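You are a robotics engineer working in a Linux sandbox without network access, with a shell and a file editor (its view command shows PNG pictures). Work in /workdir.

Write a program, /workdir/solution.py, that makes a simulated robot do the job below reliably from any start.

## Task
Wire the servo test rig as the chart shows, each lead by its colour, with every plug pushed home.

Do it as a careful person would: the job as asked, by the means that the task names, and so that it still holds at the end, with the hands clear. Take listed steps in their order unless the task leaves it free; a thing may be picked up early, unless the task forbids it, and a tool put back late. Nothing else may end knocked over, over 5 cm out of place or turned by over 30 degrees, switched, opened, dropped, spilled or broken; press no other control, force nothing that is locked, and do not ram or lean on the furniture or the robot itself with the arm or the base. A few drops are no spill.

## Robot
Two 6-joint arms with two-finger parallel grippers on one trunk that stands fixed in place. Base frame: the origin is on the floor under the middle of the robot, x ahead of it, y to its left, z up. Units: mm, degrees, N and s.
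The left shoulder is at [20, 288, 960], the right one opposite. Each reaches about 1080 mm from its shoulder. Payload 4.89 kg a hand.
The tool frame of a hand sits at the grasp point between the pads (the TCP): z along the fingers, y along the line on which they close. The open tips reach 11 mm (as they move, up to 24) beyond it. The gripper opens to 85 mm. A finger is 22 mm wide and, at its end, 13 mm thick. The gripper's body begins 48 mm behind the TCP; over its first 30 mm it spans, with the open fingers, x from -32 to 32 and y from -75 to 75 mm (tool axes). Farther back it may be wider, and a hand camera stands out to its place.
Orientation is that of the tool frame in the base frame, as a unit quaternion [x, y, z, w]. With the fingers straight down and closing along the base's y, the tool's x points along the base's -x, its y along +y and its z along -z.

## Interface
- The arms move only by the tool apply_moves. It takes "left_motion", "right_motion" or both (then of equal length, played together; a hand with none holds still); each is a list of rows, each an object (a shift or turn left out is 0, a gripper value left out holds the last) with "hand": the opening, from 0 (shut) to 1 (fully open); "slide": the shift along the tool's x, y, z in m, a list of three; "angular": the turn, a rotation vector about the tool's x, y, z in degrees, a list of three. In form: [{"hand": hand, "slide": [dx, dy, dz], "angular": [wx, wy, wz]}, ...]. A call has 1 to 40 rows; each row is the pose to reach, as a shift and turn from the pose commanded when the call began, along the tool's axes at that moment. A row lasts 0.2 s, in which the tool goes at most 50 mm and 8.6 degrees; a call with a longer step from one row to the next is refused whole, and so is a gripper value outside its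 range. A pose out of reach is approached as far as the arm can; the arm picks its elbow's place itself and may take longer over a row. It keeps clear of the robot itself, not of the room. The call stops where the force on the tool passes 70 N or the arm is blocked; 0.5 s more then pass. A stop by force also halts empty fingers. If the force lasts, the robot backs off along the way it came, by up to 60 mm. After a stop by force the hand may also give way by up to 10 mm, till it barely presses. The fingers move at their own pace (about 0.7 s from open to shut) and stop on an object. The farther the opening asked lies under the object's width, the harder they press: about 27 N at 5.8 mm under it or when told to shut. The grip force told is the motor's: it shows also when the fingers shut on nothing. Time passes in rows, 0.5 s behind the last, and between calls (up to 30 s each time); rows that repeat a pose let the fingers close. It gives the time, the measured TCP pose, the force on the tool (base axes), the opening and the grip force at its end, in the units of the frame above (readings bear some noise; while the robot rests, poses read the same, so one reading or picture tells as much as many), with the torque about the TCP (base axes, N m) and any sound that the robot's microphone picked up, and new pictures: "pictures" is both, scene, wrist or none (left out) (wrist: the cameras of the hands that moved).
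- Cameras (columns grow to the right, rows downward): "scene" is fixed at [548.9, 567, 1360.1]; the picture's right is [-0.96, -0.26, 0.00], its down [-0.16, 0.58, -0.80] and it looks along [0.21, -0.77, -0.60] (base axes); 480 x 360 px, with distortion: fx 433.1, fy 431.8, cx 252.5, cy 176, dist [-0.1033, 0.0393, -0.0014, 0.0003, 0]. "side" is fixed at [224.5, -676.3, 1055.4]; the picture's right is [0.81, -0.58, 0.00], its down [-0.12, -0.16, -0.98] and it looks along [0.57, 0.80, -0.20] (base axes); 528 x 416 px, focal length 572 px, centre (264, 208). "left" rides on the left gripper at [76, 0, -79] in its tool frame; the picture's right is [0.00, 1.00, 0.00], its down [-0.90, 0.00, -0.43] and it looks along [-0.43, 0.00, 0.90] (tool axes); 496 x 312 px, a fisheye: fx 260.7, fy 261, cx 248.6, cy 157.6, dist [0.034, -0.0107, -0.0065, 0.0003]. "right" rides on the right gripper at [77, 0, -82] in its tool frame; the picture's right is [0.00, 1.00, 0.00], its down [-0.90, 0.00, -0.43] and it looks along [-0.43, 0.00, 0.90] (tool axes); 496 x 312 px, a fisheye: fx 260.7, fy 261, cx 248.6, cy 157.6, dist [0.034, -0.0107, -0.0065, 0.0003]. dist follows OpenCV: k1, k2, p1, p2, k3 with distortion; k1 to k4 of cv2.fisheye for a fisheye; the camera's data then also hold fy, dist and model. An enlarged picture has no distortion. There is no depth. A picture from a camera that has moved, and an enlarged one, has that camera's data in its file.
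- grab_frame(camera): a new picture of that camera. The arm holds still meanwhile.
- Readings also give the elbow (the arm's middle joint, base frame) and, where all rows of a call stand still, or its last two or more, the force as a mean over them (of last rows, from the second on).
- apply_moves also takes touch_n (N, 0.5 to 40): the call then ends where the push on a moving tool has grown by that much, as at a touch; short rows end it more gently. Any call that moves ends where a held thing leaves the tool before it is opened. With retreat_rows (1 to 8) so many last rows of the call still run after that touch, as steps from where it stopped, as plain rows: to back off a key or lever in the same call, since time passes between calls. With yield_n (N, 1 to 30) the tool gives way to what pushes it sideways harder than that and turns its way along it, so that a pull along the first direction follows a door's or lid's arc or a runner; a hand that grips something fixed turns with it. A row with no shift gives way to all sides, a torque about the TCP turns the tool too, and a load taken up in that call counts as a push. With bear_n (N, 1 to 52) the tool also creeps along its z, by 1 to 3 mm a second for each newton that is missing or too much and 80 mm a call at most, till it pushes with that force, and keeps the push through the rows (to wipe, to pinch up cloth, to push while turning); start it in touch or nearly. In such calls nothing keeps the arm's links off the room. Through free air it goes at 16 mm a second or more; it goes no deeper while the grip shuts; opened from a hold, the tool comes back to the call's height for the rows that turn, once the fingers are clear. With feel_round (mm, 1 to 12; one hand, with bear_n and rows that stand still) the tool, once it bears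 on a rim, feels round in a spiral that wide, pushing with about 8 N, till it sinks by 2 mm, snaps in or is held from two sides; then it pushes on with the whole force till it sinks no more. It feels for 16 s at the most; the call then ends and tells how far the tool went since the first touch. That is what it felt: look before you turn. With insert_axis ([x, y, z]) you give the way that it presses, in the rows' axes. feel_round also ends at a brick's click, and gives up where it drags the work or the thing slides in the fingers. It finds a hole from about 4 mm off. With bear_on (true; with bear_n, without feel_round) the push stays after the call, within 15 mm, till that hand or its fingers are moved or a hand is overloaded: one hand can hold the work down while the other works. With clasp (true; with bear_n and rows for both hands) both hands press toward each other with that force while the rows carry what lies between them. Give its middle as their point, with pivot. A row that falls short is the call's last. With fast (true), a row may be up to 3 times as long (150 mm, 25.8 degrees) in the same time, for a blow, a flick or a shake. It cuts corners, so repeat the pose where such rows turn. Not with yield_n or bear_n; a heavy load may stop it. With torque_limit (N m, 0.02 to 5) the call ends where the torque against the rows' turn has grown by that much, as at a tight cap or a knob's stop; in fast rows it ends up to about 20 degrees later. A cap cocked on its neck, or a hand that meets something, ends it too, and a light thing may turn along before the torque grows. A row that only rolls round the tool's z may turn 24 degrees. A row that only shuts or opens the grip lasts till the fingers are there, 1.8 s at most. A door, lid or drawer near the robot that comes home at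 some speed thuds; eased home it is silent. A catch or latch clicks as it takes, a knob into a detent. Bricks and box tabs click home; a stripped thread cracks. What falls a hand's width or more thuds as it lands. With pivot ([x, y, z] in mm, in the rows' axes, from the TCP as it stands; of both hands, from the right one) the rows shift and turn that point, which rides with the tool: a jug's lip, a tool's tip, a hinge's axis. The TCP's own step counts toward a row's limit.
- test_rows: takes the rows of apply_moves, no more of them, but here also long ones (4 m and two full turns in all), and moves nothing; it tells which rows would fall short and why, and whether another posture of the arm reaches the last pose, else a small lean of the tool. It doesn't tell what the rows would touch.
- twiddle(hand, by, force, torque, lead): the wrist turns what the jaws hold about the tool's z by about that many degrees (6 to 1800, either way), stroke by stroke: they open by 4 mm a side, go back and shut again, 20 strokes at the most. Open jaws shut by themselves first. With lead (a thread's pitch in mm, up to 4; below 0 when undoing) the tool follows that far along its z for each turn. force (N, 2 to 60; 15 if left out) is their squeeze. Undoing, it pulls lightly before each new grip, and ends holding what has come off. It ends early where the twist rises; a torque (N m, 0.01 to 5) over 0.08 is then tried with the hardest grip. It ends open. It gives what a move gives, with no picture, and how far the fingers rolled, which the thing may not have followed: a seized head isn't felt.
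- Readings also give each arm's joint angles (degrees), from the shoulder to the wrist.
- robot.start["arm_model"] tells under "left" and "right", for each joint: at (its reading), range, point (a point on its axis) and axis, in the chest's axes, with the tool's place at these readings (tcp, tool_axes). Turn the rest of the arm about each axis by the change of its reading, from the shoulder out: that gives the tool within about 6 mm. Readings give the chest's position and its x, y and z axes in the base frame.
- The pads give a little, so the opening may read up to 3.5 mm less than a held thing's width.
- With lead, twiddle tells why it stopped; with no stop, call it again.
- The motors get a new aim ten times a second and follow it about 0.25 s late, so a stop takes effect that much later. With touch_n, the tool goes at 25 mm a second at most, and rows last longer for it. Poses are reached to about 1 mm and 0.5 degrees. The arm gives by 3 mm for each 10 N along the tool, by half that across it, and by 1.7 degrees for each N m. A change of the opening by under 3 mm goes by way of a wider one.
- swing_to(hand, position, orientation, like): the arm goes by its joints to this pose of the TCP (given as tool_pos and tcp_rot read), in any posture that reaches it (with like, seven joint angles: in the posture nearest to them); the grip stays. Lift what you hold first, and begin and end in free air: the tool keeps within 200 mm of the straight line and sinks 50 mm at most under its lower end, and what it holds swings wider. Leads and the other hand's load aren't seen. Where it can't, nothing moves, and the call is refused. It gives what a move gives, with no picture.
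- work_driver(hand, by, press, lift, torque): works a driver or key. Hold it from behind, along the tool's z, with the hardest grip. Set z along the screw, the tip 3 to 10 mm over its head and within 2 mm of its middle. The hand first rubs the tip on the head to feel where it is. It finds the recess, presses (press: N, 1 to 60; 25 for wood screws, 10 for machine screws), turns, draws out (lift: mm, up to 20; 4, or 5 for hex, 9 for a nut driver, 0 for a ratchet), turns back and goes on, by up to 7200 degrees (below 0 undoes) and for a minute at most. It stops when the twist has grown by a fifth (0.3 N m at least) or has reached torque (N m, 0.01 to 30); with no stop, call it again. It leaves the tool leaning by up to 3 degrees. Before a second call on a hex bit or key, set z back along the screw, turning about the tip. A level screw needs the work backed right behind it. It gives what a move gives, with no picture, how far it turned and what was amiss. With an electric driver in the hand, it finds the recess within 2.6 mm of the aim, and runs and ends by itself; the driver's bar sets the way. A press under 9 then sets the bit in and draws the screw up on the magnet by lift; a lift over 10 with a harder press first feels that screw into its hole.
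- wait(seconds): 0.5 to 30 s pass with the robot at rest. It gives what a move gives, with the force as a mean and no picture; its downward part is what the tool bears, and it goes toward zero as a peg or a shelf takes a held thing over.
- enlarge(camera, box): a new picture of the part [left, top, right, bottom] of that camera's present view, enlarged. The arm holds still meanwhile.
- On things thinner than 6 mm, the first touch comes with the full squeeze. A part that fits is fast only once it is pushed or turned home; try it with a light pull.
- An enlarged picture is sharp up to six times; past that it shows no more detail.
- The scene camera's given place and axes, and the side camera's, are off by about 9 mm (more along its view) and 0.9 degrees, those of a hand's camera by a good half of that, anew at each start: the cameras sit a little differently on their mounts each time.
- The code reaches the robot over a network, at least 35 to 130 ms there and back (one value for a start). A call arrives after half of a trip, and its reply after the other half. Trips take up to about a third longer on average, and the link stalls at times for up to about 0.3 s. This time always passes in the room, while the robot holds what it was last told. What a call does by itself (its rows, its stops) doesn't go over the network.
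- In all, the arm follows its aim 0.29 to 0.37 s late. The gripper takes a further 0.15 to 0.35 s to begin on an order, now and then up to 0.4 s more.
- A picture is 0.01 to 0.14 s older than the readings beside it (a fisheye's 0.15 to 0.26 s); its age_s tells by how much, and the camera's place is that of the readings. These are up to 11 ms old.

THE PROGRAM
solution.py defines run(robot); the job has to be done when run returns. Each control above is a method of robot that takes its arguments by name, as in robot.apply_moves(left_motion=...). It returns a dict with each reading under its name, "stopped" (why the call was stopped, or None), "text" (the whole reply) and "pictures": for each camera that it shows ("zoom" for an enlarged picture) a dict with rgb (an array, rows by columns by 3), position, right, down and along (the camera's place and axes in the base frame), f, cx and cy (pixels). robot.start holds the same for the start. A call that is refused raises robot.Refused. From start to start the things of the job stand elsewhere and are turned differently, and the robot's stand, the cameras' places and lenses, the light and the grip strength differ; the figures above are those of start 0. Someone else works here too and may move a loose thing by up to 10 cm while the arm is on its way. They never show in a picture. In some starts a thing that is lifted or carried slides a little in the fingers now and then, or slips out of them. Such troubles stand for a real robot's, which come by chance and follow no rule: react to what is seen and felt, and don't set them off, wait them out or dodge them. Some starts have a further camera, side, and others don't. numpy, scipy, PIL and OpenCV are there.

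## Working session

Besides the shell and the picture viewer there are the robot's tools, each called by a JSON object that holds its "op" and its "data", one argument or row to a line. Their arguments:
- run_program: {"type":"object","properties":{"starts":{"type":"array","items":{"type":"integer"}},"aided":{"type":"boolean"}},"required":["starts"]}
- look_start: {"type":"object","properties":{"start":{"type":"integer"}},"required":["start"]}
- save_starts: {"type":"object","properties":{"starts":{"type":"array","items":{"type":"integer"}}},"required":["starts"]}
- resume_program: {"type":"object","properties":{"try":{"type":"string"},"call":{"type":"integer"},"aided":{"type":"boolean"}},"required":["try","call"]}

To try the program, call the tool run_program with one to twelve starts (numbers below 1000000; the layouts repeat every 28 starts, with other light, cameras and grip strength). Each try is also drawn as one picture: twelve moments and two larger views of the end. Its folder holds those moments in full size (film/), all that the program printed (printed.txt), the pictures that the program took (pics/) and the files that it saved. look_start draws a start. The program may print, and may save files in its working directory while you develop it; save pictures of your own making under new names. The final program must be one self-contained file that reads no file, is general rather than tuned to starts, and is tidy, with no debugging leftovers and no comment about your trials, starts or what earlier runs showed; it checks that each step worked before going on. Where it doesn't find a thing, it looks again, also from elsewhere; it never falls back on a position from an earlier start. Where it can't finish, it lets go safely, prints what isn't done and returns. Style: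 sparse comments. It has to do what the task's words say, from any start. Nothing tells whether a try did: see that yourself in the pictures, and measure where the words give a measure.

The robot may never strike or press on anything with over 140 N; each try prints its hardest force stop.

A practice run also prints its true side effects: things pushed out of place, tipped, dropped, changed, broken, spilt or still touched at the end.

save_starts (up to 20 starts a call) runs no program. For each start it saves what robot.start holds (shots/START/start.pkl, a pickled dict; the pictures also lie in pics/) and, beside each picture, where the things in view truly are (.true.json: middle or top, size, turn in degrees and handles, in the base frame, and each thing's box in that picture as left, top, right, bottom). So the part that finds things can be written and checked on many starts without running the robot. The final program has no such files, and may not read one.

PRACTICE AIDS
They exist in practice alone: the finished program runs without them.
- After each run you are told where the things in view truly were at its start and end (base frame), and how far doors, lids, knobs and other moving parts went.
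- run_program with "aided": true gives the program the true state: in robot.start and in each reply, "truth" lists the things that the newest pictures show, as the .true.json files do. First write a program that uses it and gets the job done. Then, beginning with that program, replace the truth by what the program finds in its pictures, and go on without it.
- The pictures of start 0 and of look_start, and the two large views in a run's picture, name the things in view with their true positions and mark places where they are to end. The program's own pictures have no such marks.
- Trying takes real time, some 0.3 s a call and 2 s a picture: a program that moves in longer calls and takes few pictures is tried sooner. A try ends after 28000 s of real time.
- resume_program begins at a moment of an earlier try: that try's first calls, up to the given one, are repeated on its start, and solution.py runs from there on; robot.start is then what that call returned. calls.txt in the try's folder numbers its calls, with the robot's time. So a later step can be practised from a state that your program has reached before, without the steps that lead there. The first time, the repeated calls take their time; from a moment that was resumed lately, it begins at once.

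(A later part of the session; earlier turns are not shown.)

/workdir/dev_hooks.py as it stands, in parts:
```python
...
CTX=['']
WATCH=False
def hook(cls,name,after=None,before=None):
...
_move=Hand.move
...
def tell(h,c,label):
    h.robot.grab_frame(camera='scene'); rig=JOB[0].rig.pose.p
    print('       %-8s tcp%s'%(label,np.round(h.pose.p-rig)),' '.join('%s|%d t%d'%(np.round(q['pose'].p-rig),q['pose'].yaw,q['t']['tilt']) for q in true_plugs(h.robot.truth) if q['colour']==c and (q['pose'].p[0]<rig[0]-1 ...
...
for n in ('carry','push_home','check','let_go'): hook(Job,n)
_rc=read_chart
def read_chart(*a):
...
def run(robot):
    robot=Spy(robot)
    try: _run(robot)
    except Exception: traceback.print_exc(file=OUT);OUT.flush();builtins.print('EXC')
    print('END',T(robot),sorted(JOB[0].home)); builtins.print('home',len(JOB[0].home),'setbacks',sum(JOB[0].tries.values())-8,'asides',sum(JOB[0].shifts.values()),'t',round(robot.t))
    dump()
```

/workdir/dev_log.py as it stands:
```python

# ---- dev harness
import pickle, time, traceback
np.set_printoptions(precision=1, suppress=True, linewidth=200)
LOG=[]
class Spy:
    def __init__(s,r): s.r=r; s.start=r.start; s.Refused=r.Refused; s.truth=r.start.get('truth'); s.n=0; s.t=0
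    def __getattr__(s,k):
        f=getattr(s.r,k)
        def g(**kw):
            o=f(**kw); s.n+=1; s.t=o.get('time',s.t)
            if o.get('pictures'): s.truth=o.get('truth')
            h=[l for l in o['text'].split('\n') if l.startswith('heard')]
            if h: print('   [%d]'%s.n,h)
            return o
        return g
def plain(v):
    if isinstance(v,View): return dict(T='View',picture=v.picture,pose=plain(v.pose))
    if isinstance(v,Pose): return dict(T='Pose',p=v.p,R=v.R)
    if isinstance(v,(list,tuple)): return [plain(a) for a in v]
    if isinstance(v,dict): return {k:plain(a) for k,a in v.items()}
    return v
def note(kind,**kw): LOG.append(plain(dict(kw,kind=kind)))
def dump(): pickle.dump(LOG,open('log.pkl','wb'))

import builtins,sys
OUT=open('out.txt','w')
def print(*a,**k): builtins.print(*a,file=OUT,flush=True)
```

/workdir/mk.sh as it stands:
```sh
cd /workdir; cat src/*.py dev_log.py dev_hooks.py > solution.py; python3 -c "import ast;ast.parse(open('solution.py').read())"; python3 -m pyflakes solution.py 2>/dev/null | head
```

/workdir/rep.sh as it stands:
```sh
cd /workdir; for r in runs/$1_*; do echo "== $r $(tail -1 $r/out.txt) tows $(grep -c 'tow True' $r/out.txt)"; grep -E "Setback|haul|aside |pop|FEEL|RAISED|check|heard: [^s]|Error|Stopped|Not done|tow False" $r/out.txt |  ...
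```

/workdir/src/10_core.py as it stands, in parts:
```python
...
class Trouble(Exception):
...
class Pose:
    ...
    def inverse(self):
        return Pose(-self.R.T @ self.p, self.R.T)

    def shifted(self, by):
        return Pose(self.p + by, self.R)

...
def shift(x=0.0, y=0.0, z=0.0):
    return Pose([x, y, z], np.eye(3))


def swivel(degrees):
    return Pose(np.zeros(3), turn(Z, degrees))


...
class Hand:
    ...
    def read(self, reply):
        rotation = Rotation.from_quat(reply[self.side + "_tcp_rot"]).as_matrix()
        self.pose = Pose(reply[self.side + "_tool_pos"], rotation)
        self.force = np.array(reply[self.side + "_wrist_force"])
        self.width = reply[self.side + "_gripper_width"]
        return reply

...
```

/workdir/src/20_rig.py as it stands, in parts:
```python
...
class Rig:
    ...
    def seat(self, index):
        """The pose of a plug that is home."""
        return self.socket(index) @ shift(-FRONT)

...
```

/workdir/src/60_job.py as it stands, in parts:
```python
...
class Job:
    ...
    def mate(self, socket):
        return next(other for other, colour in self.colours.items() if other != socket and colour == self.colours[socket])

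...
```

```bash
cd /workdir && sh rep.sh 020
```

```text
== runs/020_start101 END [309 t=518] [0, 1, 2, 3, 5, 6, 7, 8] tows 0
   plan_aside [-20.  32.   0.]
== runs/020_start102 END [313 t=536] [0, 1, 2, 3, 5, 6, 7, 8] tows 1
== runs/020_start105 END [338 t=596] [0, 1, 2, 3, 5, 6, 7, 8] tows 1
   plan_aside [-20.  32.   0.]
== runs/020_start106 END [314 t=504] [0, 1, 2, 3, 5, 6, 7, 8] tows 0
   plan_aside [-44.  24.   0.]
     set_aside [121 t=194] [-123.8  139.8   -3. ] F[-0.1 -0.5  0.9] w15.9 stopped in row 6 (left hand): the force on the tool changed by as much 
== runs/020_start107 END [379 t=614] [0, 1, 2, 3, 5, 6, 7, 8] tows 1
   plan_aside [-44. -40.  -0.]
     set_aside [63 t=106] [-115.1   19.3   -1.6] F[0.3 0.  0.2] w15.8 stopped in row 6 (left hand): the force on the tool changed by as much 
     check [357 t=580] [-20.9 192.2  22.5] F[-0.2  2.5 -0.1] w16.3  
     check [358 t=582] [-20.6 192.2  22.8] F[-13.6   2.5   1.8] w16.3  
== runs/020_start88 END [321 t=538] [0, 1, 2, 3, 5, 6, 7, 8] tows 0
   plan_aside [-12.  24.   0.]
== runs/020_start91 END [340 t=556] [0, 1, 2, 3, 5, 6, 7, 8] tows 2
== runs/020_start92 END [307 t=546] [0, 1, 2, 3, 5, 6, 7, 8] tows 1
== runs/020_start94 END [331 t=565] [0, 1, 2, 3, 5, 6, 7, 8] tows 0
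   plan_aside [-36.  24.   0.]
== runs/020_start97 END [314 t=518] [0, 1, 2, 3, 5, 6, 7, 8] tows 0
   plan_aside [-44. -16.  -0.]
     set_aside [63 t=105] [-152.3   43.6   -3.2] F[ 0.4 -0.4  0.6] w16.2 stopped in row 6 (left hand): the force on the tool changed by as much 
   RAISED 8.941689918469365 [-0.2 -0.   1. ]
== runs/020_start98 END [313 t=530] [0, 1, 2, 3, 5, 6, 7, 8] tows 0
   plan_aside [ 4. 32.  0.]
     check [295 t=498] [-20.6 122.6  22.1] F[ 0.3 -0.7  0.5] w15.9  
     check [296 t=500] [-20.2 122.6  22.4] F[-10.8   1.2   1.9] w15.9  
== runs/020_start99 END [304 t=501] [0, 1, 2, 3, 5, 6, 7, 8] tows 0
```

```bash
cd /workdir && python3 - <<'E'
s=open('dev_hooks.py').read()
s=s.replace("_rc=read_chart","""DROP=0.45
RNG=[None]; PLAN=[None]; DROPPED=set()
def b_carry(s,h,p,held):
    if RNG[0] is None: RNG[0]=np.random.default_rng(int(s.rig.pose.p.sum()*1000))
    second=s.mate(p.socket) in s.home
    PLAN[0]=[int(RNG[0].integers(1,3)),p.colour] if p.socket not in DROPPED and RNG[0].random()<DROP*(1.4 if second else .6) else None
    DROPPED.add(p.socket)
hook(Job,'carry',before=b_carry)
_go=Hand.go
def go2(h,*path,**k):
    if CTX[-1]=='carry' and PLAN[0]:
        PLAN[0][0]-=1
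        if PLAN[0][0]==0:
            c=PLAN[0][1]; PLAN[0]=None
            if len(path)==2 and RNG[0].random()<.5 and 'touch_n' in k: path=[Pose((h.pose.p+path[0].p)/2,path[0].R)]
            _go(h,*path,**k); _move(h,opening=24,rest=2); _move(h,opening=0,rest=2); tell(h,c,'DROP')
            raise Trouble('dev drop')
    return _go(h,*path,**k)
Hand.go=go2
_rc=read_chart""")
s=s.replace("'asides',","'drops',open('out.txt').read().count('DROP'),'asides',")
open('dev_hooks.py','w').write(s)
E
sed -i 's/Setback|haul|/Setback: [^d]|DROP|haul|/' rep.sh; sh mk.sh
```

```text
(no output)
```

{"op": "run_program", "data": {
  "starts": [56,57,58,59,61,62,65,67],
  "aided": true
}}

```text
start 56: the program ran to its end; ended at 764 s after 450 calls; force stops 0; side effects: none; picture: runs/021_start56/film.png
truly, at the start (base frame, mm): white rig lead middle [661.0, 132.0, 745.0]; white rig plug middle [757.0, 152.0, 748.0], turned -99.0 degrees; white rig plug middle [746.0, 84.0, 748.0], turned -100.0 degrees; red rig lead middle [742.0, 57.0, 745.0]; red rig plug middle [838.0, 64.0, 748.0], turned -107.0 degrees; red rig plug middle [820.0, -1.0, 748.0], turned -106.0 degrees; yellow rig lead middle [735.0, -96.0, 745.0]; yellow rig plug middle [828.0, -62.0, 748.0], turned -90.0 degrees; yellow rig plug middle [828.0, -130.0, 748.0], turned -90.0 degrees; blue rig lead middle [685.0, -253.0, 745.0]; blue rig plug middle [782.0, -229.0, 748.0], turned -96.0 degrees; blue rig plug middle [774.0, -297.0, 748.0], turned -96.0 degrees; clear fan cover middle [743.0, -440.0, 753.0], turned 0.0 degrees; white cover spacer middle [898.0, -375.0, 758.0], turned 180.0 degrees; white cover spacer middle [898.0, -425.0, 758.0], turned 180.0 degrees; white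 cover spacer middle [898.0, -475.0, 758.0], turned 180.0 degrees
truly, at the end (base frame, mm): white rig lead middle [764.0, 95.0, 759.0]; white rig plug middle [851.0, 162.0, 772.0], turned -90.0 degrees; white rig plug middle [850.0, 27.0, 772.0], turned -90.0 degrees; red rig lead middle [762.0, 42.0, 757.0]; red rig plug middle [851.0, 93.0, 772.0], turned -90.0 degrees; red rig plug middle [851.0, -10.0, 772.0], turned -91.0 degrees; yellow rig lead middle [761.0, -114.0, 758.0]; yellow rig plug middle [853.0, -88.0, 772.0], turned -90.0 degrees; yellow rig plug middle [852.0, -141.0, 772.0], turned -90.0 degrees; blue rig lead middle [761.0, -204.0, 758.0]; blue rig plug middle [852.0, -179.0, 772.0], turned -90.0 degrees; blue rig plug middle [852.0, -231.0, 772.0], turned -90.0 degrees; clear fan cover middle [743.0, -440.0, 753.0], turned 0.0 degrees
home 8 setbacks 5 drops 4 asides 1 t 764

start 57: the program ran to its end; ended at 690 s after 413 calls; force stops 0; side effects: none; picture: runs/021_start57/film.png
truly, at the start (base frame, mm): white rig lead middle [703.0, 169.0, 745.0]; white rig plug middle [800.0, 178.0, 748.0], turned -106.0 degrees; white rig plug middle [782.0, 112.0, 748.0], turned -106.0 degrees; red rig lead middle [704.0, -48.0, 745.0]; red rig plug middle [775.0, 18.0, 748.0], turned -67.0 degrees; red rig plug middle [802.0, -44.0, 748.0], turned -67.0 degrees; yellow rig lead middle [650.0, -133.0, 745.0]; yellow rig plug middle [742.0, -96.0, 748.0], turned -87.0 degrees; yellow rig plug middle [744.0, -163.0, 748.0], turned -88.0 degrees; blue rig lead middle [734.0, -251.0, 745.0]; blue rig plug middle [822.0, -205.0, 748.0], turned -83.0 degrees; blue rig plug middle [831.0, -273.0, 748.0], turned -83.0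 degrees; clear fan cover middle [743.0, -440.0, 753.0], turned 0.0 degrees
truly, at the end (base frame, mm): white rig lead middle [764.0, 94.0, 759.0]; white rig plug middle [851.0, 161.0, 772.0], turned -90.0 degrees; white rig plug middle [851.0, 28.0, 772.0], turned -90.0 degrees; red rig lead middle [762.0, 42.0, 757.0]; red rig plug middle [851.0, 93.0, 772.0], turned -90.0 degrees; red rig plug middle [851.0, -10.0, 772.0], turned -90.0 degrees; yellow rig lead middle [761.0, -115.0, 758.0]; yellow rig plug middle [852.0, -88.0, 772.0], turned -90.0 degrees; yellow rig plug middle [852.0, -141.0, 772.0], turned -90.0 degrees; blue rig lead middle [761.0, -205.0, 758.0]; blue rig plug middle [852.0, -179.0, 772.0], turned -90.0 degrees; blue rig plug middle [852.0, -231.0, 772.0], turned -90.0 degrees; clear fan cover middle [743.0, -440.0, 753.0], turned 0.0 degrees
home 8 setbacks 3 drops 3 asides 1 t 690

start 58: the program ran to its end; ended at 699 s after 389 calls; force stops 0; side effects: none; picture: runs/021_start58/film.png
truly, at the start (base frame, mm): white rig lead middle [667.0, 224.0, 745.0]; white rig plug middle [764.0, 219.0, 748.0], turned -113.0 degrees; white rig plug middle [737.0, 156.0, 748.0], turned -114.0 degrees; red rig lead middle [675.0, 60.0, 745.0]; red rig plug middle [769.0, 84.0, 748.0], turned -96.0 degrees; red rig plug middle [762.0, 17.0, 748.0], turned -96.0 degrees; yellow rig lead middle [683.0, -83.0, 745.0]; yellow rig plug middle [768.0, -33.0, 748.0], turned -80.0 degrees; yellow rig plug middle [780.0, -100.0, 748.0], turned -80.0 degrees; blue rig lead middle [638.0, -178.0, 745.0]; blue rig plug middle [729.0, -139.0, 748.0], turned -87.0 degrees; blue rig plug middle [733.0, -207.0, 748.0], turned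 -87.0 degrees; clear fan cover middle [743.0, -390.0, 753.0], turned 0.0 degrees
truly, at the end (base frame, mm): white rig lead middle [764.0, 145.0, 759.0]; white rig plug middle [851.0, 211.0, 772.0], turned -90.0 degrees; white rig plug middle [851.0, 78.0, 772.0], turned -90.0 degrees; red rig lead middle [762.0, 91.0, 757.0]; red rig plug middle [851.0, 143.0, 772.0], turned -90.0 degrees; red rig plug middle [851.0, 40.0, 772.0], turned -90.0 degrees; yellow rig lead middle [761.0, -64.0, 758.0]; yellow rig plug middle [853.0, -38.0, 772.0], turned -90.0 degrees; yellow rig plug middle [853.0, -91.0, 772.0], turned -90.0 degrees; blue rig lead middle [761.0, -157.0, 757.0]; blue rig plug middle [852.0, -130.0, 772.0], turned -90.0 degrees; blue rig plug middle [852.0, -181.0, 772.0], turned -90.0 degrees; clear fan cover middle [743.0, -390.0, 753.0], turned 0.0 degrees
home 8 setbacks 4 drops 4 asides 0 t 698

start 59: the program ran to its end; ended at 692 s after 414 calls; force stops 0; side effects: none; picture: runs/021_start59/film.png
truly, at the start (base frame, mm): white rig lead middle [717.0, 245.0, 744.0]; white rig plug middle [810.0, 216.0, 748.0], turned -128.0 degrees; white rig plug middle [768.0, 163.0, 748.0], turned -128.0 degrees; red rig lead middle [685.0, 125.0, 745.0]; red rig plug middle [779.0, 102.0, 748.0], turned -124.0 degrees; red rig plug middle [741.0, 46.0, 748.0], turned -124.0 degrees; yellow rig lead middle [676.0, -39.0, 745.0]; yellow rig plug middle [772.0, -16.0, 748.0], turned -97.0 degrees; yellow rig plug middle [764.0, -84.0, 748.0], turned -97.0 degrees; blue rig lead middle [644.0, -191.0, 745.0]; blue rig plug middle [724.0, -132.0, 748.0], turned -74.0 degrees; blue rig plug middle [743.0, -198.0, 748.0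], turned -74.0 degrees; clear fan cover middle [743.0, -390.0, 753.0], turned 0.0 degrees; white cover spacer middle [898.0, -325.0, 758.0], turned 180.0 degrees; white cover spacer middle [898.0, -375.0, 758.0], turned 180.0 degrees; white cover spacer middle [898.0, -425.0, 758.0], turned 180.0 degrees
truly, at the end (base frame, mm): white rig lead middle [764.0, 145.0, 759.0]; white rig plug middle [851.0, 212.0, 772.0], turned -90.0 degrees; white rig plug middle [851.0, 77.0, 772.0], turned -90.0 degrees; red rig lead middle [762.0, 91.0, 757.0]; red rig plug middle [851.0, 143.0, 772.0], turned -90.0 degrees; red rig plug middle [851.0, 40.0, 772.0], turned -90.0 degrees; yellow rig lead middle [761.0, -64.0, 758.0]; yellow rig plug middle [852.0, -38.0, 772.0], turned -90.0 degrees; yellow rig plug middle [852.0, -91.0, 772.0], turned -90.0 degrees; blue rig lead middle [761.0, -155.0, 758.0]; blue rig plug middle [852.0, -130.0, 772.0], turned -90.0 degrees; blue rig plug middle [852.0, -181.0, 772.0], turned -90.0 degrees; clear fan cover middle [743.0, -390.0, 753.0], turned 0.0 degrees
home 8 setbacks 3 drops 3 asides 1 t 692

start 61: the program ran to its end; ended at 734 s after 419 calls; force stops 0; side effects: none; picture: runs/021_start61/film.png
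truly, at the start (base frame, mm): white rig lead middle [645.0, 209.0, 745.0]; white rig plug middle [742.0, 213.0, 748.0], turned -109.0 degrees; white rig plug middle [721.0, 148.0, 748.0], turned -109.0 degrees; red rig lead middle [690.0, 97.0, 745.0]; red rig plug middle [787.0, 95.0, 748.0], turned -111.0 degrees; red rig plug middle [762.0, 32.0, 748.0], turned -111.0 degrees; yellow rig lead middle [734.0, -12.0, 745.0]; yellow rig plug middle [832.0, -18.0, 748.0], turned -114.0 degrees; yellow rig plug middle [805.0, -80.0, 748.0], turned -114.0 degrees; blue rig lead middle [605.0, -146.0, 744.0]; blue rig plug middle [704.0, -134.0, 748.0], turned -103.0 degrees; blue rig plug middle [688.0, -201.0, 748.0], turned -103.0 degrees; clear fan cover middle [743.0, -390.0, 753.0], turned 0.0 degrees; white cover spacer middle [898.0, -325.0, 758.0], turned 180.0 degrees; white cover spacer middle [898.0, -375.0, 758.0], turned 180.0 degrees; white cover spacer middle [898.0, -425.0, 758.0], turned 180.0 degrees
truly, at the end (base frame, mm): white rig lead middle [764.0, 144.0, 759.0]; white rig plug middle [851.0, 212.0, 772.0], turned -90.0 degrees; white rig plug middle [851.0, 78.0, 772.0], turned -90.0 degrees; red rig lead middle [762.0, 91.0, 757.0]; red rig plug middle [851.0, 143.0, 772.0], turned -90.0 degrees; red rig plug middle [851.0, 40.0, 772.0], turned -90.0 degrees; yellow rig lead middle [761.0, -64.0, 758.0]; yellow rig plug middle [852.0, -38.0, 772.0], turned -91.0 degrees; yellow rig plug middle [853.0, -91.0, 772.0], turned -90.0 degrees; blue rig lead middle [761.0, -157.0, 758.0]; blue rig plug middle [852.0, -129.0, 772.0], turned -90.0 degrees; blue rig plug middle [852.0, -181.0, 772.0], turned -90.0 degrees; clear fan cover middle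 [743.0, -390.0, 753.0], turned 0.0 degrees
home 8 setbacks 4 drops 4 asides 1 t 734

start 62: the program ran to its end; ended at 705 s after 401 calls; force stops 0; side effects: none; picture: runs/021_start62/film.png
truly, at the start (base frame, mm): white rig lead middle [626.0, 185.0, 745.0]; white rig plug middle [720.0, 210.0, 748.0], turned -96.0 degrees; white rig plug middle [713.0, 142.0, 748.0], turned -96.0 degrees; red rig lead middle [647.0, 59.0, 745.0]; red rig plug middle [741.0, 82.0, 748.0], turned -97.0 degrees; red rig plug middle [733.0, 14.0, 748.0], turned -97.0 degrees; yellow rig lead middle [726.0, -69.0, 745.0]; yellow rig plug middle [822.0, -44.0, 748.0], turned -96.0 degrees; yellow rig plug middle [815.0, -111.0, 748.0], turned -96.0 degrees; blue rig lead middle [674.0, -229.0, 745.0]; blue rig plug middle [745.0, -160.0, 748.0], turned -66.0 degrees; blue rig plug middle [773.0, -222.0, 748.0], turned -66.0 degrees; clear fan cover middle [743.0, -390.0, 753.0], turned 0.0 degrees; white cover spacer middle [898.0, -325.0, 758.0], turned 180.0 degrees; white cover spacer middle [898.0, -375.0, 758.0], turned 180.0 degrees; white cover spacer middle [898.0, -425.0, 758.0], turned 180.0 degrees
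truly, at the end (base frame, mm): white rig lead middle [765.0, 135.0, 761.0]; white rig plug middle [851.0, 212.0, 772.0], turned -90.0 degrees; white rig plug middle [851.0, 78.0, 772.0], turned -90.0 degrees; red rig lead middle [765.0, 108.0, 759.0]; red rig plug middle [851.0, 143.0, 772.0], turned -90.0 degrees; red rig plug middle [850.0, 40.0, 773.0], turned -90.0 degrees; yellow rig lead middle [761.0, -64.0, 758.0]; yellow rig plug middle [852.0, -38.0, 772.0], turned -90.0 degrees; yellow rig plug middle [852.0, -91.0, 772.0], turned -90.0 degrees; blue rig lead middle [761.0, -154.0, 758.0]; blue rig plug middle [852.0, -129.0, 772.0], turned -90.0 degrees; blue rig plug middle [852.0, -181.0, 772.0], turned -90.0 degrees; clear fan cover middle [743.0, -390.0, 753.0], turned 0.0 degrees
home 8 setbacks 4 drops 4 asides 0 t 705

start 65: the program ran to its end; ended at 820 s after 471 calls; force stops 0; side effects: none; picture: runs/021_start65/film.png
truly, at the start (base frame, mm): white rig lead middle [710.0, 161.0, 745.0]; white rig plug middle [807.0, 152.0, 748.0], turned -116.0 degrees; white rig plug middle [777.0, 91.0, 748.0], turned -116.0 degrees; red rig lead middle [651.0, -93.0, 745.0]; red rig plug middle [728.0, -33.0, 748.0], turned -72.0 degrees; red rig plug middle [748.0, -98.0, 748.0], turned -72.0 degrees; yellow rig lead middle [736.0, -98.0, 745.0]; yellow rig plug middle [829.0, -65.0, 748.0], turned -91.0 degrees; yellow rig plug middle [828.0, -133.0, 748.0], turned -91.0 degrees; blue rig lead middle [688.0, -234.0, 745.0]; blue rig plug middle [787.0, -246.0, 748.0], turned -117.0 degrees; blue rig plug middle [756.0, -307.0, 748.0], turned -117.0 degrees; clear fan cover middle [743.0, -440.0, 753.0], turned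 0.0 degrees; white cover spacer middle [898.0, -375.0, 758.0], turned 180.0 degrees
truly, at the end (base frame, mm): white rig lead middle [764.0, 95.0, 757.0]; white rig plug middle [850.0, 162.0, 772.0], turned -90.0 degrees; white rig plug middle [851.0, 28.0, 772.0], turned -90.0 degrees; red rig lead middle [762.0, 42.0, 758.0]; red rig plug middle [851.0, 93.0, 772.0], turned -90.0 degrees; red rig plug middle [851.0, -10.0, 772.0], turned -90.0 degrees; yellow rig lead middle [761.0, -114.0, 758.0]; yellow rig plug middle [853.0, -88.0, 772.0], turned -90.0 degrees; yellow rig plug middle [853.0, -141.0, 772.0], turned -90.0 degrees; blue rig lead middle [761.0, -206.0, 758.0]; blue rig plug middle [853.0, -179.0, 772.0], turned -90.0 degrees; blue rig plug middle [853.0, -231.0, 772.0], turned -90.0 degrees; clear fan cover middle [743.0, -440.0, 753.0], turned 0.0 degrees
home 8 setbacks 7 drops 5 asides 0 t 820

start 67: the program ran to its end; ended at 536 s after 323 calls; force stops 0; side effects: none; picture: runs/021_start67/film.png
truly, at the start (base frame, mm): white rig lead middle [636.0, 149.0, 745.0]; white rig plug middle [720.0, 197.0, 748.0], turned -81.0 degrees; white rig plug middle [731.0, 130.0, 748.0], turned -81.0 degrees; red rig lead middle [747.0, 194.0, 745.0]; red rig plug middle [841.0, 168.0, 748.0], turned -126.0 degrees; red rig plug middle [802.0, 113.0, 748.0], turned -126.0 degrees; yellow rig lead middle [720.0, -52.0, 745.0]; yellow rig plug middle [814.0, -19.0, 748.0], turned -91.0 degrees; yellow rig plug middle [813.0, -87.0, 748.0], turned -91.0 degrees; blue rig lead middle [664.0, -215.0, 745.0]; blue rig plug middle [740.0, -151.0, 748.0], turned -70.0 degrees; blue rig plug middle [763.0, -215.0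, 748.0], turned -70.0 degrees; clear fan cover middle [743.0, -390.0, 753.0], turned 0.0 degrees; white cover spacer middle [898.0, -325.0, 758.0], turned 180.0 degrees; white cover spacer middle [898.0, -375.0, 758.0], turned 180.0 degrees; white cover spacer middle [898.0, -425.0, 758.0], turned 180.0 degrees
truly, at the end (base frame, mm): white rig lead middle [764.0, 145.0, 757.0]; white rig plug middle [851.0, 212.0, 772.0], turned -90.0 degrees; white rig plug middle [851.0, 78.0, 772.0], turned -90.0 degrees; red rig lead middle [762.0, 91.0, 760.0]; red rig plug middle [851.0, 143.0, 772.0], turned -90.0 degrees; red rig plug middle [851.0, 40.0, 772.0], turned -90.0 degrees; yellow rig lead middle [761.0, -66.0, 758.0]; yellow rig plug middle [853.0, -38.0, 772.0], turned -90.0 degrees; yellow rig plug middle [852.0, -91.0, 772.0], turned -90.0 degrees; blue rig lead middle [761.0, -154.0, 758.0]; blue rig plug middle [852.0, -129.0, 772.0], turned -90.0 degrees; blue rig plug middle [852.0, -181.0, 772.0], turned -90.0 degrees; clear fan cover middle [743.0, -390.0, 753.0], turned 0.0 degrees
home 8 setbacks 1 drops 1 asides 0 t 536
```

```bash
cd /workdir && sh rep.sh 021 | sed -E 's/  +/ /g'
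```

```text
== runs/021_start56 END [450 t=764] [0, 1, 2, 3, 5, 6, 7, 8] tows 1
 DROP tcp[ -47. -111. 22.] [-36. -32. -25.]|0 t90 [ -36. -112. -25.]|-3 t90
 plan_aside [ 12. -32. 0.]
 DROP tcp[-84. 72. 38.] [-102. 178. -25.]|15 t90 [-77. 74. -25.]|0 t88
 DROP tcp[ -94. -198. 37.] [ -83. -203. -25.]|-8 t90 [ -90. -267. -25.]|-6 t90
 DROP tcp[ -79. -232. 38.] [ -83. -203. -25.]|-10 t90 [ -68. -232. -25.]|10 t90
== runs/021_start57 END [413 t=690] [0, 1, 2, 3, 5, 6, 7, 8] tows 0
 plan_aside [-12. 24. 0.]
 DROP tcp[-68. 0. 38.] [-54. -5. -24.]|-35 t90
 check [154 t=272] [-21. 58.7 21.7] F[-0.1 -2. 1. ] w16.0 
 check [155 t=274] [-19.9 58.5 21.9] F[-10.3 -1.8 1.2] w16.0 
 DROP tcp[-59. 193. 37.] [-45. 194. -24.]|31 t90
 DROP tcp[ -45. -241. 37.] [ -29. -239. -24.]|-12 t90
 check [406 t=678] [ -19.8 -148.4 23.1] F[ 0.4 -1.3 0.3] w16.2 
 check [407 t=680] [ -19.4 -148.6 23.3] F[-9.8 -1.8 2.9] w16.2 
== runs/021_start58 END [389 t=698] [0, 1, 2, 3, 5, 6, 7, 8] tows 0
 DROP tcp[-82. -57. 38.] [-71. -59. -24.]|-3 t90 [ -83. -119. -24.]|8 t90
 DROP tcp[-104. 7. 38.] [-91. -2. -24.]|-48 t90
 DROP tcp[ -76. -117. 39.] [-71. -59. -24.]|-3 t90 [ -67. -119. -24.]|3 t90
 DROP tcp[-43. 192. 22.] [-29. 189. -24.]|24 t90
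== runs/021_start59 END [414 t=692] [0, 1, 2, 3, 5, 6, 7, 8] tows 0
 DROP tcp[-104. -230. 37.] [ -91. -243. -24.]|-42 t90
 plan_aside [-4. 24. 0.]
 DROP tcp[-93. 88. 38.] [-82. 85. -24.]|-34 t90 [-121. 27. -24.]|-34 t90
 DROP tcp[-43. 59. 22.] [-49. 186. -24.]|19 t90 [-33. 62. -24.]|-6 t90
== runs/021_start61 END [419 t=734] [0, 1, 2, 3, 5, 6, 7, 8] tows 0
 DROP tcp[-71. -94. 39.] [-32. -37. -24.]|-24 t90 [ -59. -100. -24.]|-23 t90
 plan_aside [-12. 32. 0.]
 DROP tcp[-88. 80. 38.] [-73. 74. -24.]|-22 t90 [-100. 12. -24.]|-21 t90
 DROP tcp[ -48. -149. 25.] [ -34. -149. -24.]|1 t90
 DROP tcp[-118. 190. 39.] [-108. 201. -24.]|57 t90
== runs/021_start62 END [401 t=705] [0, 1, 2, 3, 5, 6, 7, 8] tows 0
 DROP tcp[-104. -16. 41.] [-79. -9. -24.]|-38 t87
 DROP tcp[ -62. -128. 39.] [ -45. -133. -25.]|-10 t90
 DROP tcp[-130. -186. 38.] [-121. -181. -25.]|24 t90 [ -92. -242. -25.]|24 t90
 DROP tcp[-102. -245. 39.] [-121. -181. -25.]|24 t90 [ -90. -239. -25.]|26 t90
== runs/021_start65 END [471 t=820] [0, 1, 2, 3, 5, 6, 7, 8] tows 2
 DROP tcp[-95. 127. 37.] [-55. 181. -24.]|-26 t90 [-83. 123. -24.]|-23 t90
 DROP tcp[-66. 188. 38.] [-54. 180. -24.]|-26 t90 [-83. 123. -24.]|-23 t90
 DROP tcp[ -88. -209. 38.] [ -76. -210. -24.]|-25 t90 [-108. -277. -24.]|-27 t90
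 DROP tcp[-110. -41. 39.] [-99. -48. -24.]|-60 t88
 DROP tcp[-52. -46. 37.] [-32. -49. -24.]|-5 t90
== runs/021_start67 END [323 t=536] [0, 1, 2, 3, 5, 6, 7, 8] tows 0
 DROP tcp[-41. 193. 24.] [-28. 193. -24.]|22 t90
```

```bash
cd /workdir && python3 - <<'E'
s=open('dev_hooks.py').read()
s=s.replace("DROP=0.45","DROP=0\nHANG=[2]")
s=s.replace("    DROPPED.add(p.socket)\n","""    if HANG[0] and second and p.socket not in DROPPED and RNG[0].random()<.6:
        HANG[0]-=1; DROPPED.add(p.socket); side=np.sign(s.mate(p.socket)-p.socket); m=s.rig.seat(s.mate(p.socket))
        goal=m@shift(-RNG[0].uniform(265,285),side*RNG[0].uniform(40,80),10)@swivel(side*110)@held.inverse()
        up=h.pose.shifted(35*Z); _go(h,up,step=10); _move(h,Pose(up.p*.5+goal.p*.5+(0,side*30,0),(m@swivel(side*70)@held.inverse()).R),goal,step=10,touch_n=5)
        _move(h,opening=30,rest=3); _move(h,h.pose.shifted(70*Z),rest=3); tell(h,p.colour,'DROP'); raise Trouble('dev hang')
    DROPPED.add(p.socket)
""")
s=s.replace("WATCH=False","WATCH=True")
open('dev_hooks.py','w').write(s)
E
sh mk.sh
```

```text
(no output)
```

{"op": "run_program", "data": {
  "starts": [58,59,61,62,67,75],
  "aided": true
}}

```text
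start 58: the program ran to its end; ended at 913 s after 499 calls; force stops 0; side effects: none; picture: runs/022_start58/film.png
truly, at the start (base frame, mm): white rig lead middle [667.0, 224.0, 745.0]; white rig plug middle [764.0, 219.0, 748.0], turned -113.0 degrees; white rig plug middle [737.0, 156.0, 748.0], turned -114.0 degrees; red rig lead middle [675.0, 60.0, 745.0]; red rig plug middle [769.0, 84.0, 748.0], turned -96.0 degrees; red rig plug middle [762.0, 17.0, 748.0], turned -96.0 degrees; yellow rig lead middle [683.0, -83.0, 745.0]; yellow rig plug middle [768.0, -33.0, 748.0], turned -80.0 degrees; yellow rig plug middle [780.0, -100.0, 748.0], turned -80.0 degrees; blue rig lead middle [638.0, -178.0, 745.0]; blue rig plug middle [729.0, -139.0, 748.0], turned -87.0 degrees; blue rig plug middle [733.0, -207.0, 748.0], turned -87.0 degrees; clear fan cover middle [743.0, -390.0, 753.0], turned 0.0 degrees
truly, at the end (base frame, mm): white rig lead middle [765.0, 151.0, 760.0]; white rig plug middle [851.0, 211.0, 772.0], turned -90.0 degrees; white rig plug middle [851.0, 78.0, 772.0], turned -90.0 degrees; red rig lead middle [762.0, 91.0, 757.0]; red rig plug middle [851.0, 143.0, 772.0], turned -90.0 degrees; red rig plug middle [851.0, 40.0, 772.0], turned -90.0 degrees; yellow rig lead middle [762.0, -70.0, 759.0]; yellow rig plug middle [852.0, -39.0, 772.0], turned -87.0 degrees; yellow rig plug middle [852.0, -91.0, 772.0], turned -90.0 degrees; blue rig lead middle [761.0, -155.0, 758.0]; blue rig plug middle [852.0, -129.0, 772.0], turned -90.0 degrees; blue rig plug middle [852.0, -181.0, 772.0], turned -90.0 degrees; clear fan cover middle [743.0, -390.0, 753.0], turned 0.0 degrees
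home 8 setbacks 3 drops 2 asides 0 t 912

start 59: the program ran to its end; ended at 1071 s after 656 calls; force stops 0; side effects: none; picture: runs/022_start59/film.png
truly, at the start (base frame, mm): white rig lead middle [717.0, 245.0, 744.0]; white rig plug middle [810.0, 216.0, 748.0], turned -128.0 degrees; white rig plug middle [768.0, 163.0, 748.0], turned -128.0 degrees; red rig lead middle [685.0, 125.0, 745.0]; red rig plug middle [779.0, 102.0, 748.0], turned -124.0 degrees; red rig plug middle [741.0, 46.0, 748.0], turned -124.0 degrees; yellow rig lead middle [676.0, -39.0, 745.0]; yellow rig plug middle [772.0, -16.0, 748.0], turned -97.0 degrees; yellow rig plug middle [764.0, -84.0, 748.0], turned -97.0 degrees; blue rig lead middle [644.0, -191.0, 745.0]; blue rig plug middle [724.0, -132.0, 748.0], turned -74.0 degrees; blue rig plug middle [743.0, -198.0, 748.0], turned -74.0 degrees; clear fan cover middle [743.0, -390.0, 753.0], turned 0.0 degrees; white cover spacer middle [898.0, -325.0, 758.0], turned 180.0 degrees; white cover spacer middle [898.0, -375.0, 758.0], turned 180.0 degrees; white cover spacer middle [898.0, -425.0, 758.0], turned 180.0 degrees
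truly, at the end (base frame, mm): white rig lead middle [764.0, 144.0, 759.0]; white rig plug middle [851.0, 212.0, 772.0], turned -90.0 degrees; white rig plug middle [851.0, 77.0, 772.0], turned -90.0 degrees; red rig lead middle [762.0, 91.0, 758.0]; red rig plug middle [851.0, 143.0, 772.0], turned -90.0 degrees; red rig plug middle [851.0, 40.0, 772.0], turned -90.0 degrees; yellow rig lead middle [763.0, -61.0, 758.0]; yellow rig plug middle [853.0, -39.0, 772.0], turned -90.0 degrees; yellow rig plug middle [852.0, -91.0, 772.0], turned -90.0 degrees; blue rig lead middle [798.0, -200.0, 763.0]; blue rig plug middle [852.0, -130.0, 772.0], turned -90.0 degrees; blue rig plug middle [852.0, -182.0, 772.0], turned 90.0 degrees; clear fan cover middle [743.0, -390.0, 753.0], turned 0.0 degrees
home 8 setbacks 3 drops 2 asides 1 t 1070

start 61: the program ran to its end; ended at 935 s after 524 calls; force stops 0; side effects: none; picture: runs/022_start61/film.png
truly, at the start (base frame, mm): white rig lead middle [645.0, 209.0, 745.0]; white rig plug middle [742.0, 213.0, 748.0], turned -109.0 degrees; white rig plug middle [721.0, 148.0, 748.0], turned -109.0 degrees; red rig lead middle [690.0, 97.0, 745.0]; red rig plug middle [787.0, 95.0, 748.0], turned -111.0 degrees; red rig plug middle [762.0, 32.0, 748.0], turned -111.0 degrees; yellow rig lead middle [734.0, -12.0, 745.0]; yellow rig plug middle [832.0, -18.0, 748.0], turned -114.0 degrees; yellow rig plug middle [805.0, -80.0, 748.0], turned -114.0 degrees; blue rig lead middle [605.0, -146.0, 744.0]; blue rig plug middle [704.0, -134.0, 748.0], turned -103.0 degrees; blue rig plug middle [688.0, -201.0, 748.0], turned -103.0 degrees; clear fan cover middle [743.0, -390.0, 753.0], turned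 0.0 degrees; white cover spacer middle [898.0, -325.0, 758.0], turned 180.0 degrees; white cover spacer middle [898.0, -375.0, 758.0], turned 180.0 degrees; white cover spacer middle [898.0, -425.0, 758.0], turned 180.0 degrees
truly, at the end (base frame, mm): white rig lead middle [763.0, 147.0, 767.0]; white rig plug middle [850.0, 211.0, 772.0], turned -90.0 degrees; white rig plug middle [851.0, 78.0, 772.0], turned -90.0 degrees; red rig lead middle [763.0, 84.0, 758.0]; red rig plug middle [850.0, 142.0, 772.0], turned -87.0 degrees; red rig plug middle [851.0, 40.0, 772.0], turned -90.0 degrees; yellow rig lead middle [763.0, -60.0, 758.0]; yellow rig plug middle [853.0, -38.0, 772.0], turned -90.0 degrees; yellow rig plug middle [852.0, -92.0, 772.0], turned -90.0 degrees; blue rig lead middle [761.0, -154.0, 757.0]; blue rig plug middle [852.0, -129.0, 772.0], turned -90.0 degrees; blue rig plug middle [852.0, -181.0, 772.0], turned -90.0 degrees; clear fan cover middle [743.0, -390.0, 753.0], turned 0.0 degrees
home 8 setbacks 2 drops 2 asides 1 t 935

start 62: the program ran to its end; ended at 1322 s after 778 calls; force stops 0; side effects: none; picture: runs/022_start62/film.png
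truly, at the start (base frame, mm): white rig lead middle [626.0, 185.0, 745.0]; white rig plug middle [720.0, 210.0, 748.0], turned -96.0 degrees; white rig plug middle [713.0, 142.0, 748.0], turned -96.0 degrees; red rig lead middle [647.0, 59.0, 745.0]; red rig plug middle [741.0, 82.0, 748.0], turned -97.0 degrees; red rig plug middle [733.0, 14.0, 748.0], turned -97.0 degrees; yellow rig lead middle [726.0, -69.0, 745.0]; yellow rig plug middle [822.0, -44.0, 748.0], turned -96.0 degrees; yellow rig plug middle [815.0, -111.0, 748.0], turned -96.0 degrees; blue rig lead middle [674.0, -229.0, 745.0]; blue rig plug middle [745.0, -160.0, 748.0], turned -66.0 degrees; blue rig plug middle [773.0, -222.0, 748.0], turned -66.0 degrees; clear fan cover middle [743.0, -390.0, 753.0], turned 0.0 degrees; white cover spacer middle [898.0, -325.0, 758.0], turned 180.0 degrees; white cover spacer middle [898.0, -375.0, 758.0], turned 180.0 degrees; white cover spacer middle [898.0, -425.0, 758.0], turned 180.0 degrees
truly, at the end (base frame, mm): white rig lead middle [764.0, 144.0, 759.0]; white rig plug middle [851.0, 211.0, 772.0], turned -90.0 degrees; white rig plug middle [851.0, 77.0, 772.0], turned -90.0 degrees; red rig lead middle [762.0, 91.0, 758.0]; red rig plug middle [851.0, 143.0, 772.0], turned -90.0 degrees; red rig plug middle [851.0, 40.0, 772.0], turned -90.0 degrees; yellow rig lead middle [781.0, -90.0, 775.0]; yellow rig plug middle [852.0, -38.0, 772.0], turned -90.0 degrees; yellow rig plug middle [852.0, -91.0, 772.0], turned 90.0 degrees; blue rig lead middle [768.0, -157.0, 760.0]; blue rig plug middle [852.0, -129.0, 772.0], turned -92.0 degrees; blue rig plug middle [852.0, -181.0, 772.0], turned -90.0 degrees; clear fan cover middle [743.0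, -390.0, 753.0], turned 0.0 degrees
home 8 setbacks 6 drops 2 asides 1 t 1322

start 67: the program ran to its end; ended at 1039 s after 615 calls; force stops 0; side effects: none; picture: runs/022_start67/film.png
truly, at the start (base frame, mm): white rig lead middle [636.0, 149.0, 745.0]; white rig plug middle [720.0, 197.0, 748.0], turned -81.0 degrees; white rig plug middle [731.0, 130.0, 748.0], turned -81.0 degrees; red rig lead middle [747.0, 194.0, 745.0]; red rig plug middle [841.0, 168.0, 748.0], turned -126.0 degrees; red rig plug middle [802.0, 113.0, 748.0], turned -126.0 degrees; yellow rig lead middle [720.0, -52.0, 745.0]; yellow rig plug middle [814.0, -19.0, 748.0], turned -91.0 degrees; yellow rig plug middle [813.0, -87.0, 748.0], turned -91.0 degrees; blue rig lead middle [664.0, -215.0, 745.0]; blue rig plug middle [740.0, -151.0, 748.0], turned -70.0 degrees; blue rig plug middle [763.0, -215.0, 748.0], turned -70.0 degrees; clear fan cover middle [743.0, -390.0, 753.0], turned 0.0 degrees; white cover spacer middle [898.0, -325.0, 758.0], turned 180.0 degrees; white cover spacer middle [898.0, -375.0, 758.0], turned 180.0 degrees; white cover spacer middle [898.0, -425.0, 758.0], turned 180.0 degrees
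truly, at the end (base frame, mm): white rig lead middle [766.0, 151.0, 758.0]; white rig plug middle [851.0, 212.0, 772.0], turned -90.0 degrees; white rig plug middle [850.0, 78.0, 772.0], turned -90.0 degrees; red rig lead middle [762.0, 92.0, 758.0]; red rig plug middle [851.0, 143.0, 772.0], turned -90.0 degrees; red rig plug middle [851.0, 40.0, 772.0], turned -90.0 degrees; yellow rig lead middle [761.0, -65.0, 758.0]; yellow rig plug middle [853.0, -38.0, 772.0], turned -90.0 degrees; yellow rig plug middle [852.0, -91.0, 772.0], turned -90.0 degrees; blue rig lead middle [763.0, -156.0, 760.0]; blue rig plug middle [852.0, -129.0, 772.0], turned -91.0 degrees; blue rig plug middle [852.0, -181.0, 772.0], turned -90.0 degrees; clear fan cover middle [743.0, -390.0, 753.0], turned 0.0 degrees
home 8 setbacks 3 drops 2 asides 0 t 1039

start 75: the program ran to its end; ended at 1307 s after 762 calls; force stops 0; side effects: none; picture: runs/022_start75/film.png
truly, at the start (base frame, mm): white rig lead middle [643.0, 81.0, 745.0]; white rig plug middle [712.0, 150.0, 748.0], turned -66.0 degrees; white rig plug middle [740.0, 88.0, 748.0], turned -66.0 degrees; red rig lead middle [738.0, -6.0, 745.0]; red rig plug middle [819.0, 48.0, 748.0], turned -77.0 degrees; red rig plug middle [834.0, -18.0, 748.0], turned -77.0 degrees; yellow rig lead middle [648.0, -144.0, 745.0]; yellow rig plug middle [717.0, -74.0, 748.0], turned -65.0 degrees; yellow rig plug middle [746.0, -135.0, 748.0], turned -65.0 degrees; blue rig lead middle [624.0, -237.0, 745.0]; blue rig plug middle [711.0, -189.0, 748.0], turned -81.0 degrees; blue rig plug middle [721.0, -257.0, 748.0], turned -81.0 degrees; clear fan cover middle [743.0, -440.0, 753.0], turned 0.0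 degrees; white cover spacer middle [898.0, -375.0, 758.0], turned 180.0 degrees; white cover spacer middle [898.0, -425.0, 758.0], turned 180.0 degrees; white cover spacer middle [898.0, -475.0, 758.0], turned 180.0 degrees
truly, at the end (base frame, mm): white rig lead middle [764.0, 94.0, 759.0]; white rig plug middle [851.0, 161.0, 772.0], turned -90.0 degrees; white rig plug middle [851.0, 27.0, 772.0], turned -90.0 degrees; red rig lead middle [762.0, 41.0, 757.0]; red rig plug middle [851.0, 93.0, 772.0], turned -90.0 degrees; red rig plug middle [851.0, -10.0, 772.0], turned -90.0 degrees; yellow rig lead middle [762.0, -106.0, 760.0]; yellow rig plug middle [852.0, -88.0, 772.0], turned -90.0 degrees; yellow rig plug middle [852.0, -141.0, 772.0], turned -93.0 degrees; blue rig lead middle [765.0, -215.0, 759.0]; blue rig plug middle [852.0, -179.0, 772.0], turned -89.0 degrees; blue rig plug middle [852.0, -231.0, 772.0], turned -90.0 degrees; clear fan cover middle [743.0, -440.0, 753.0], turned 0.0 degrees
home 8 setbacks 5 drops 2 asides 1 t 1307
```

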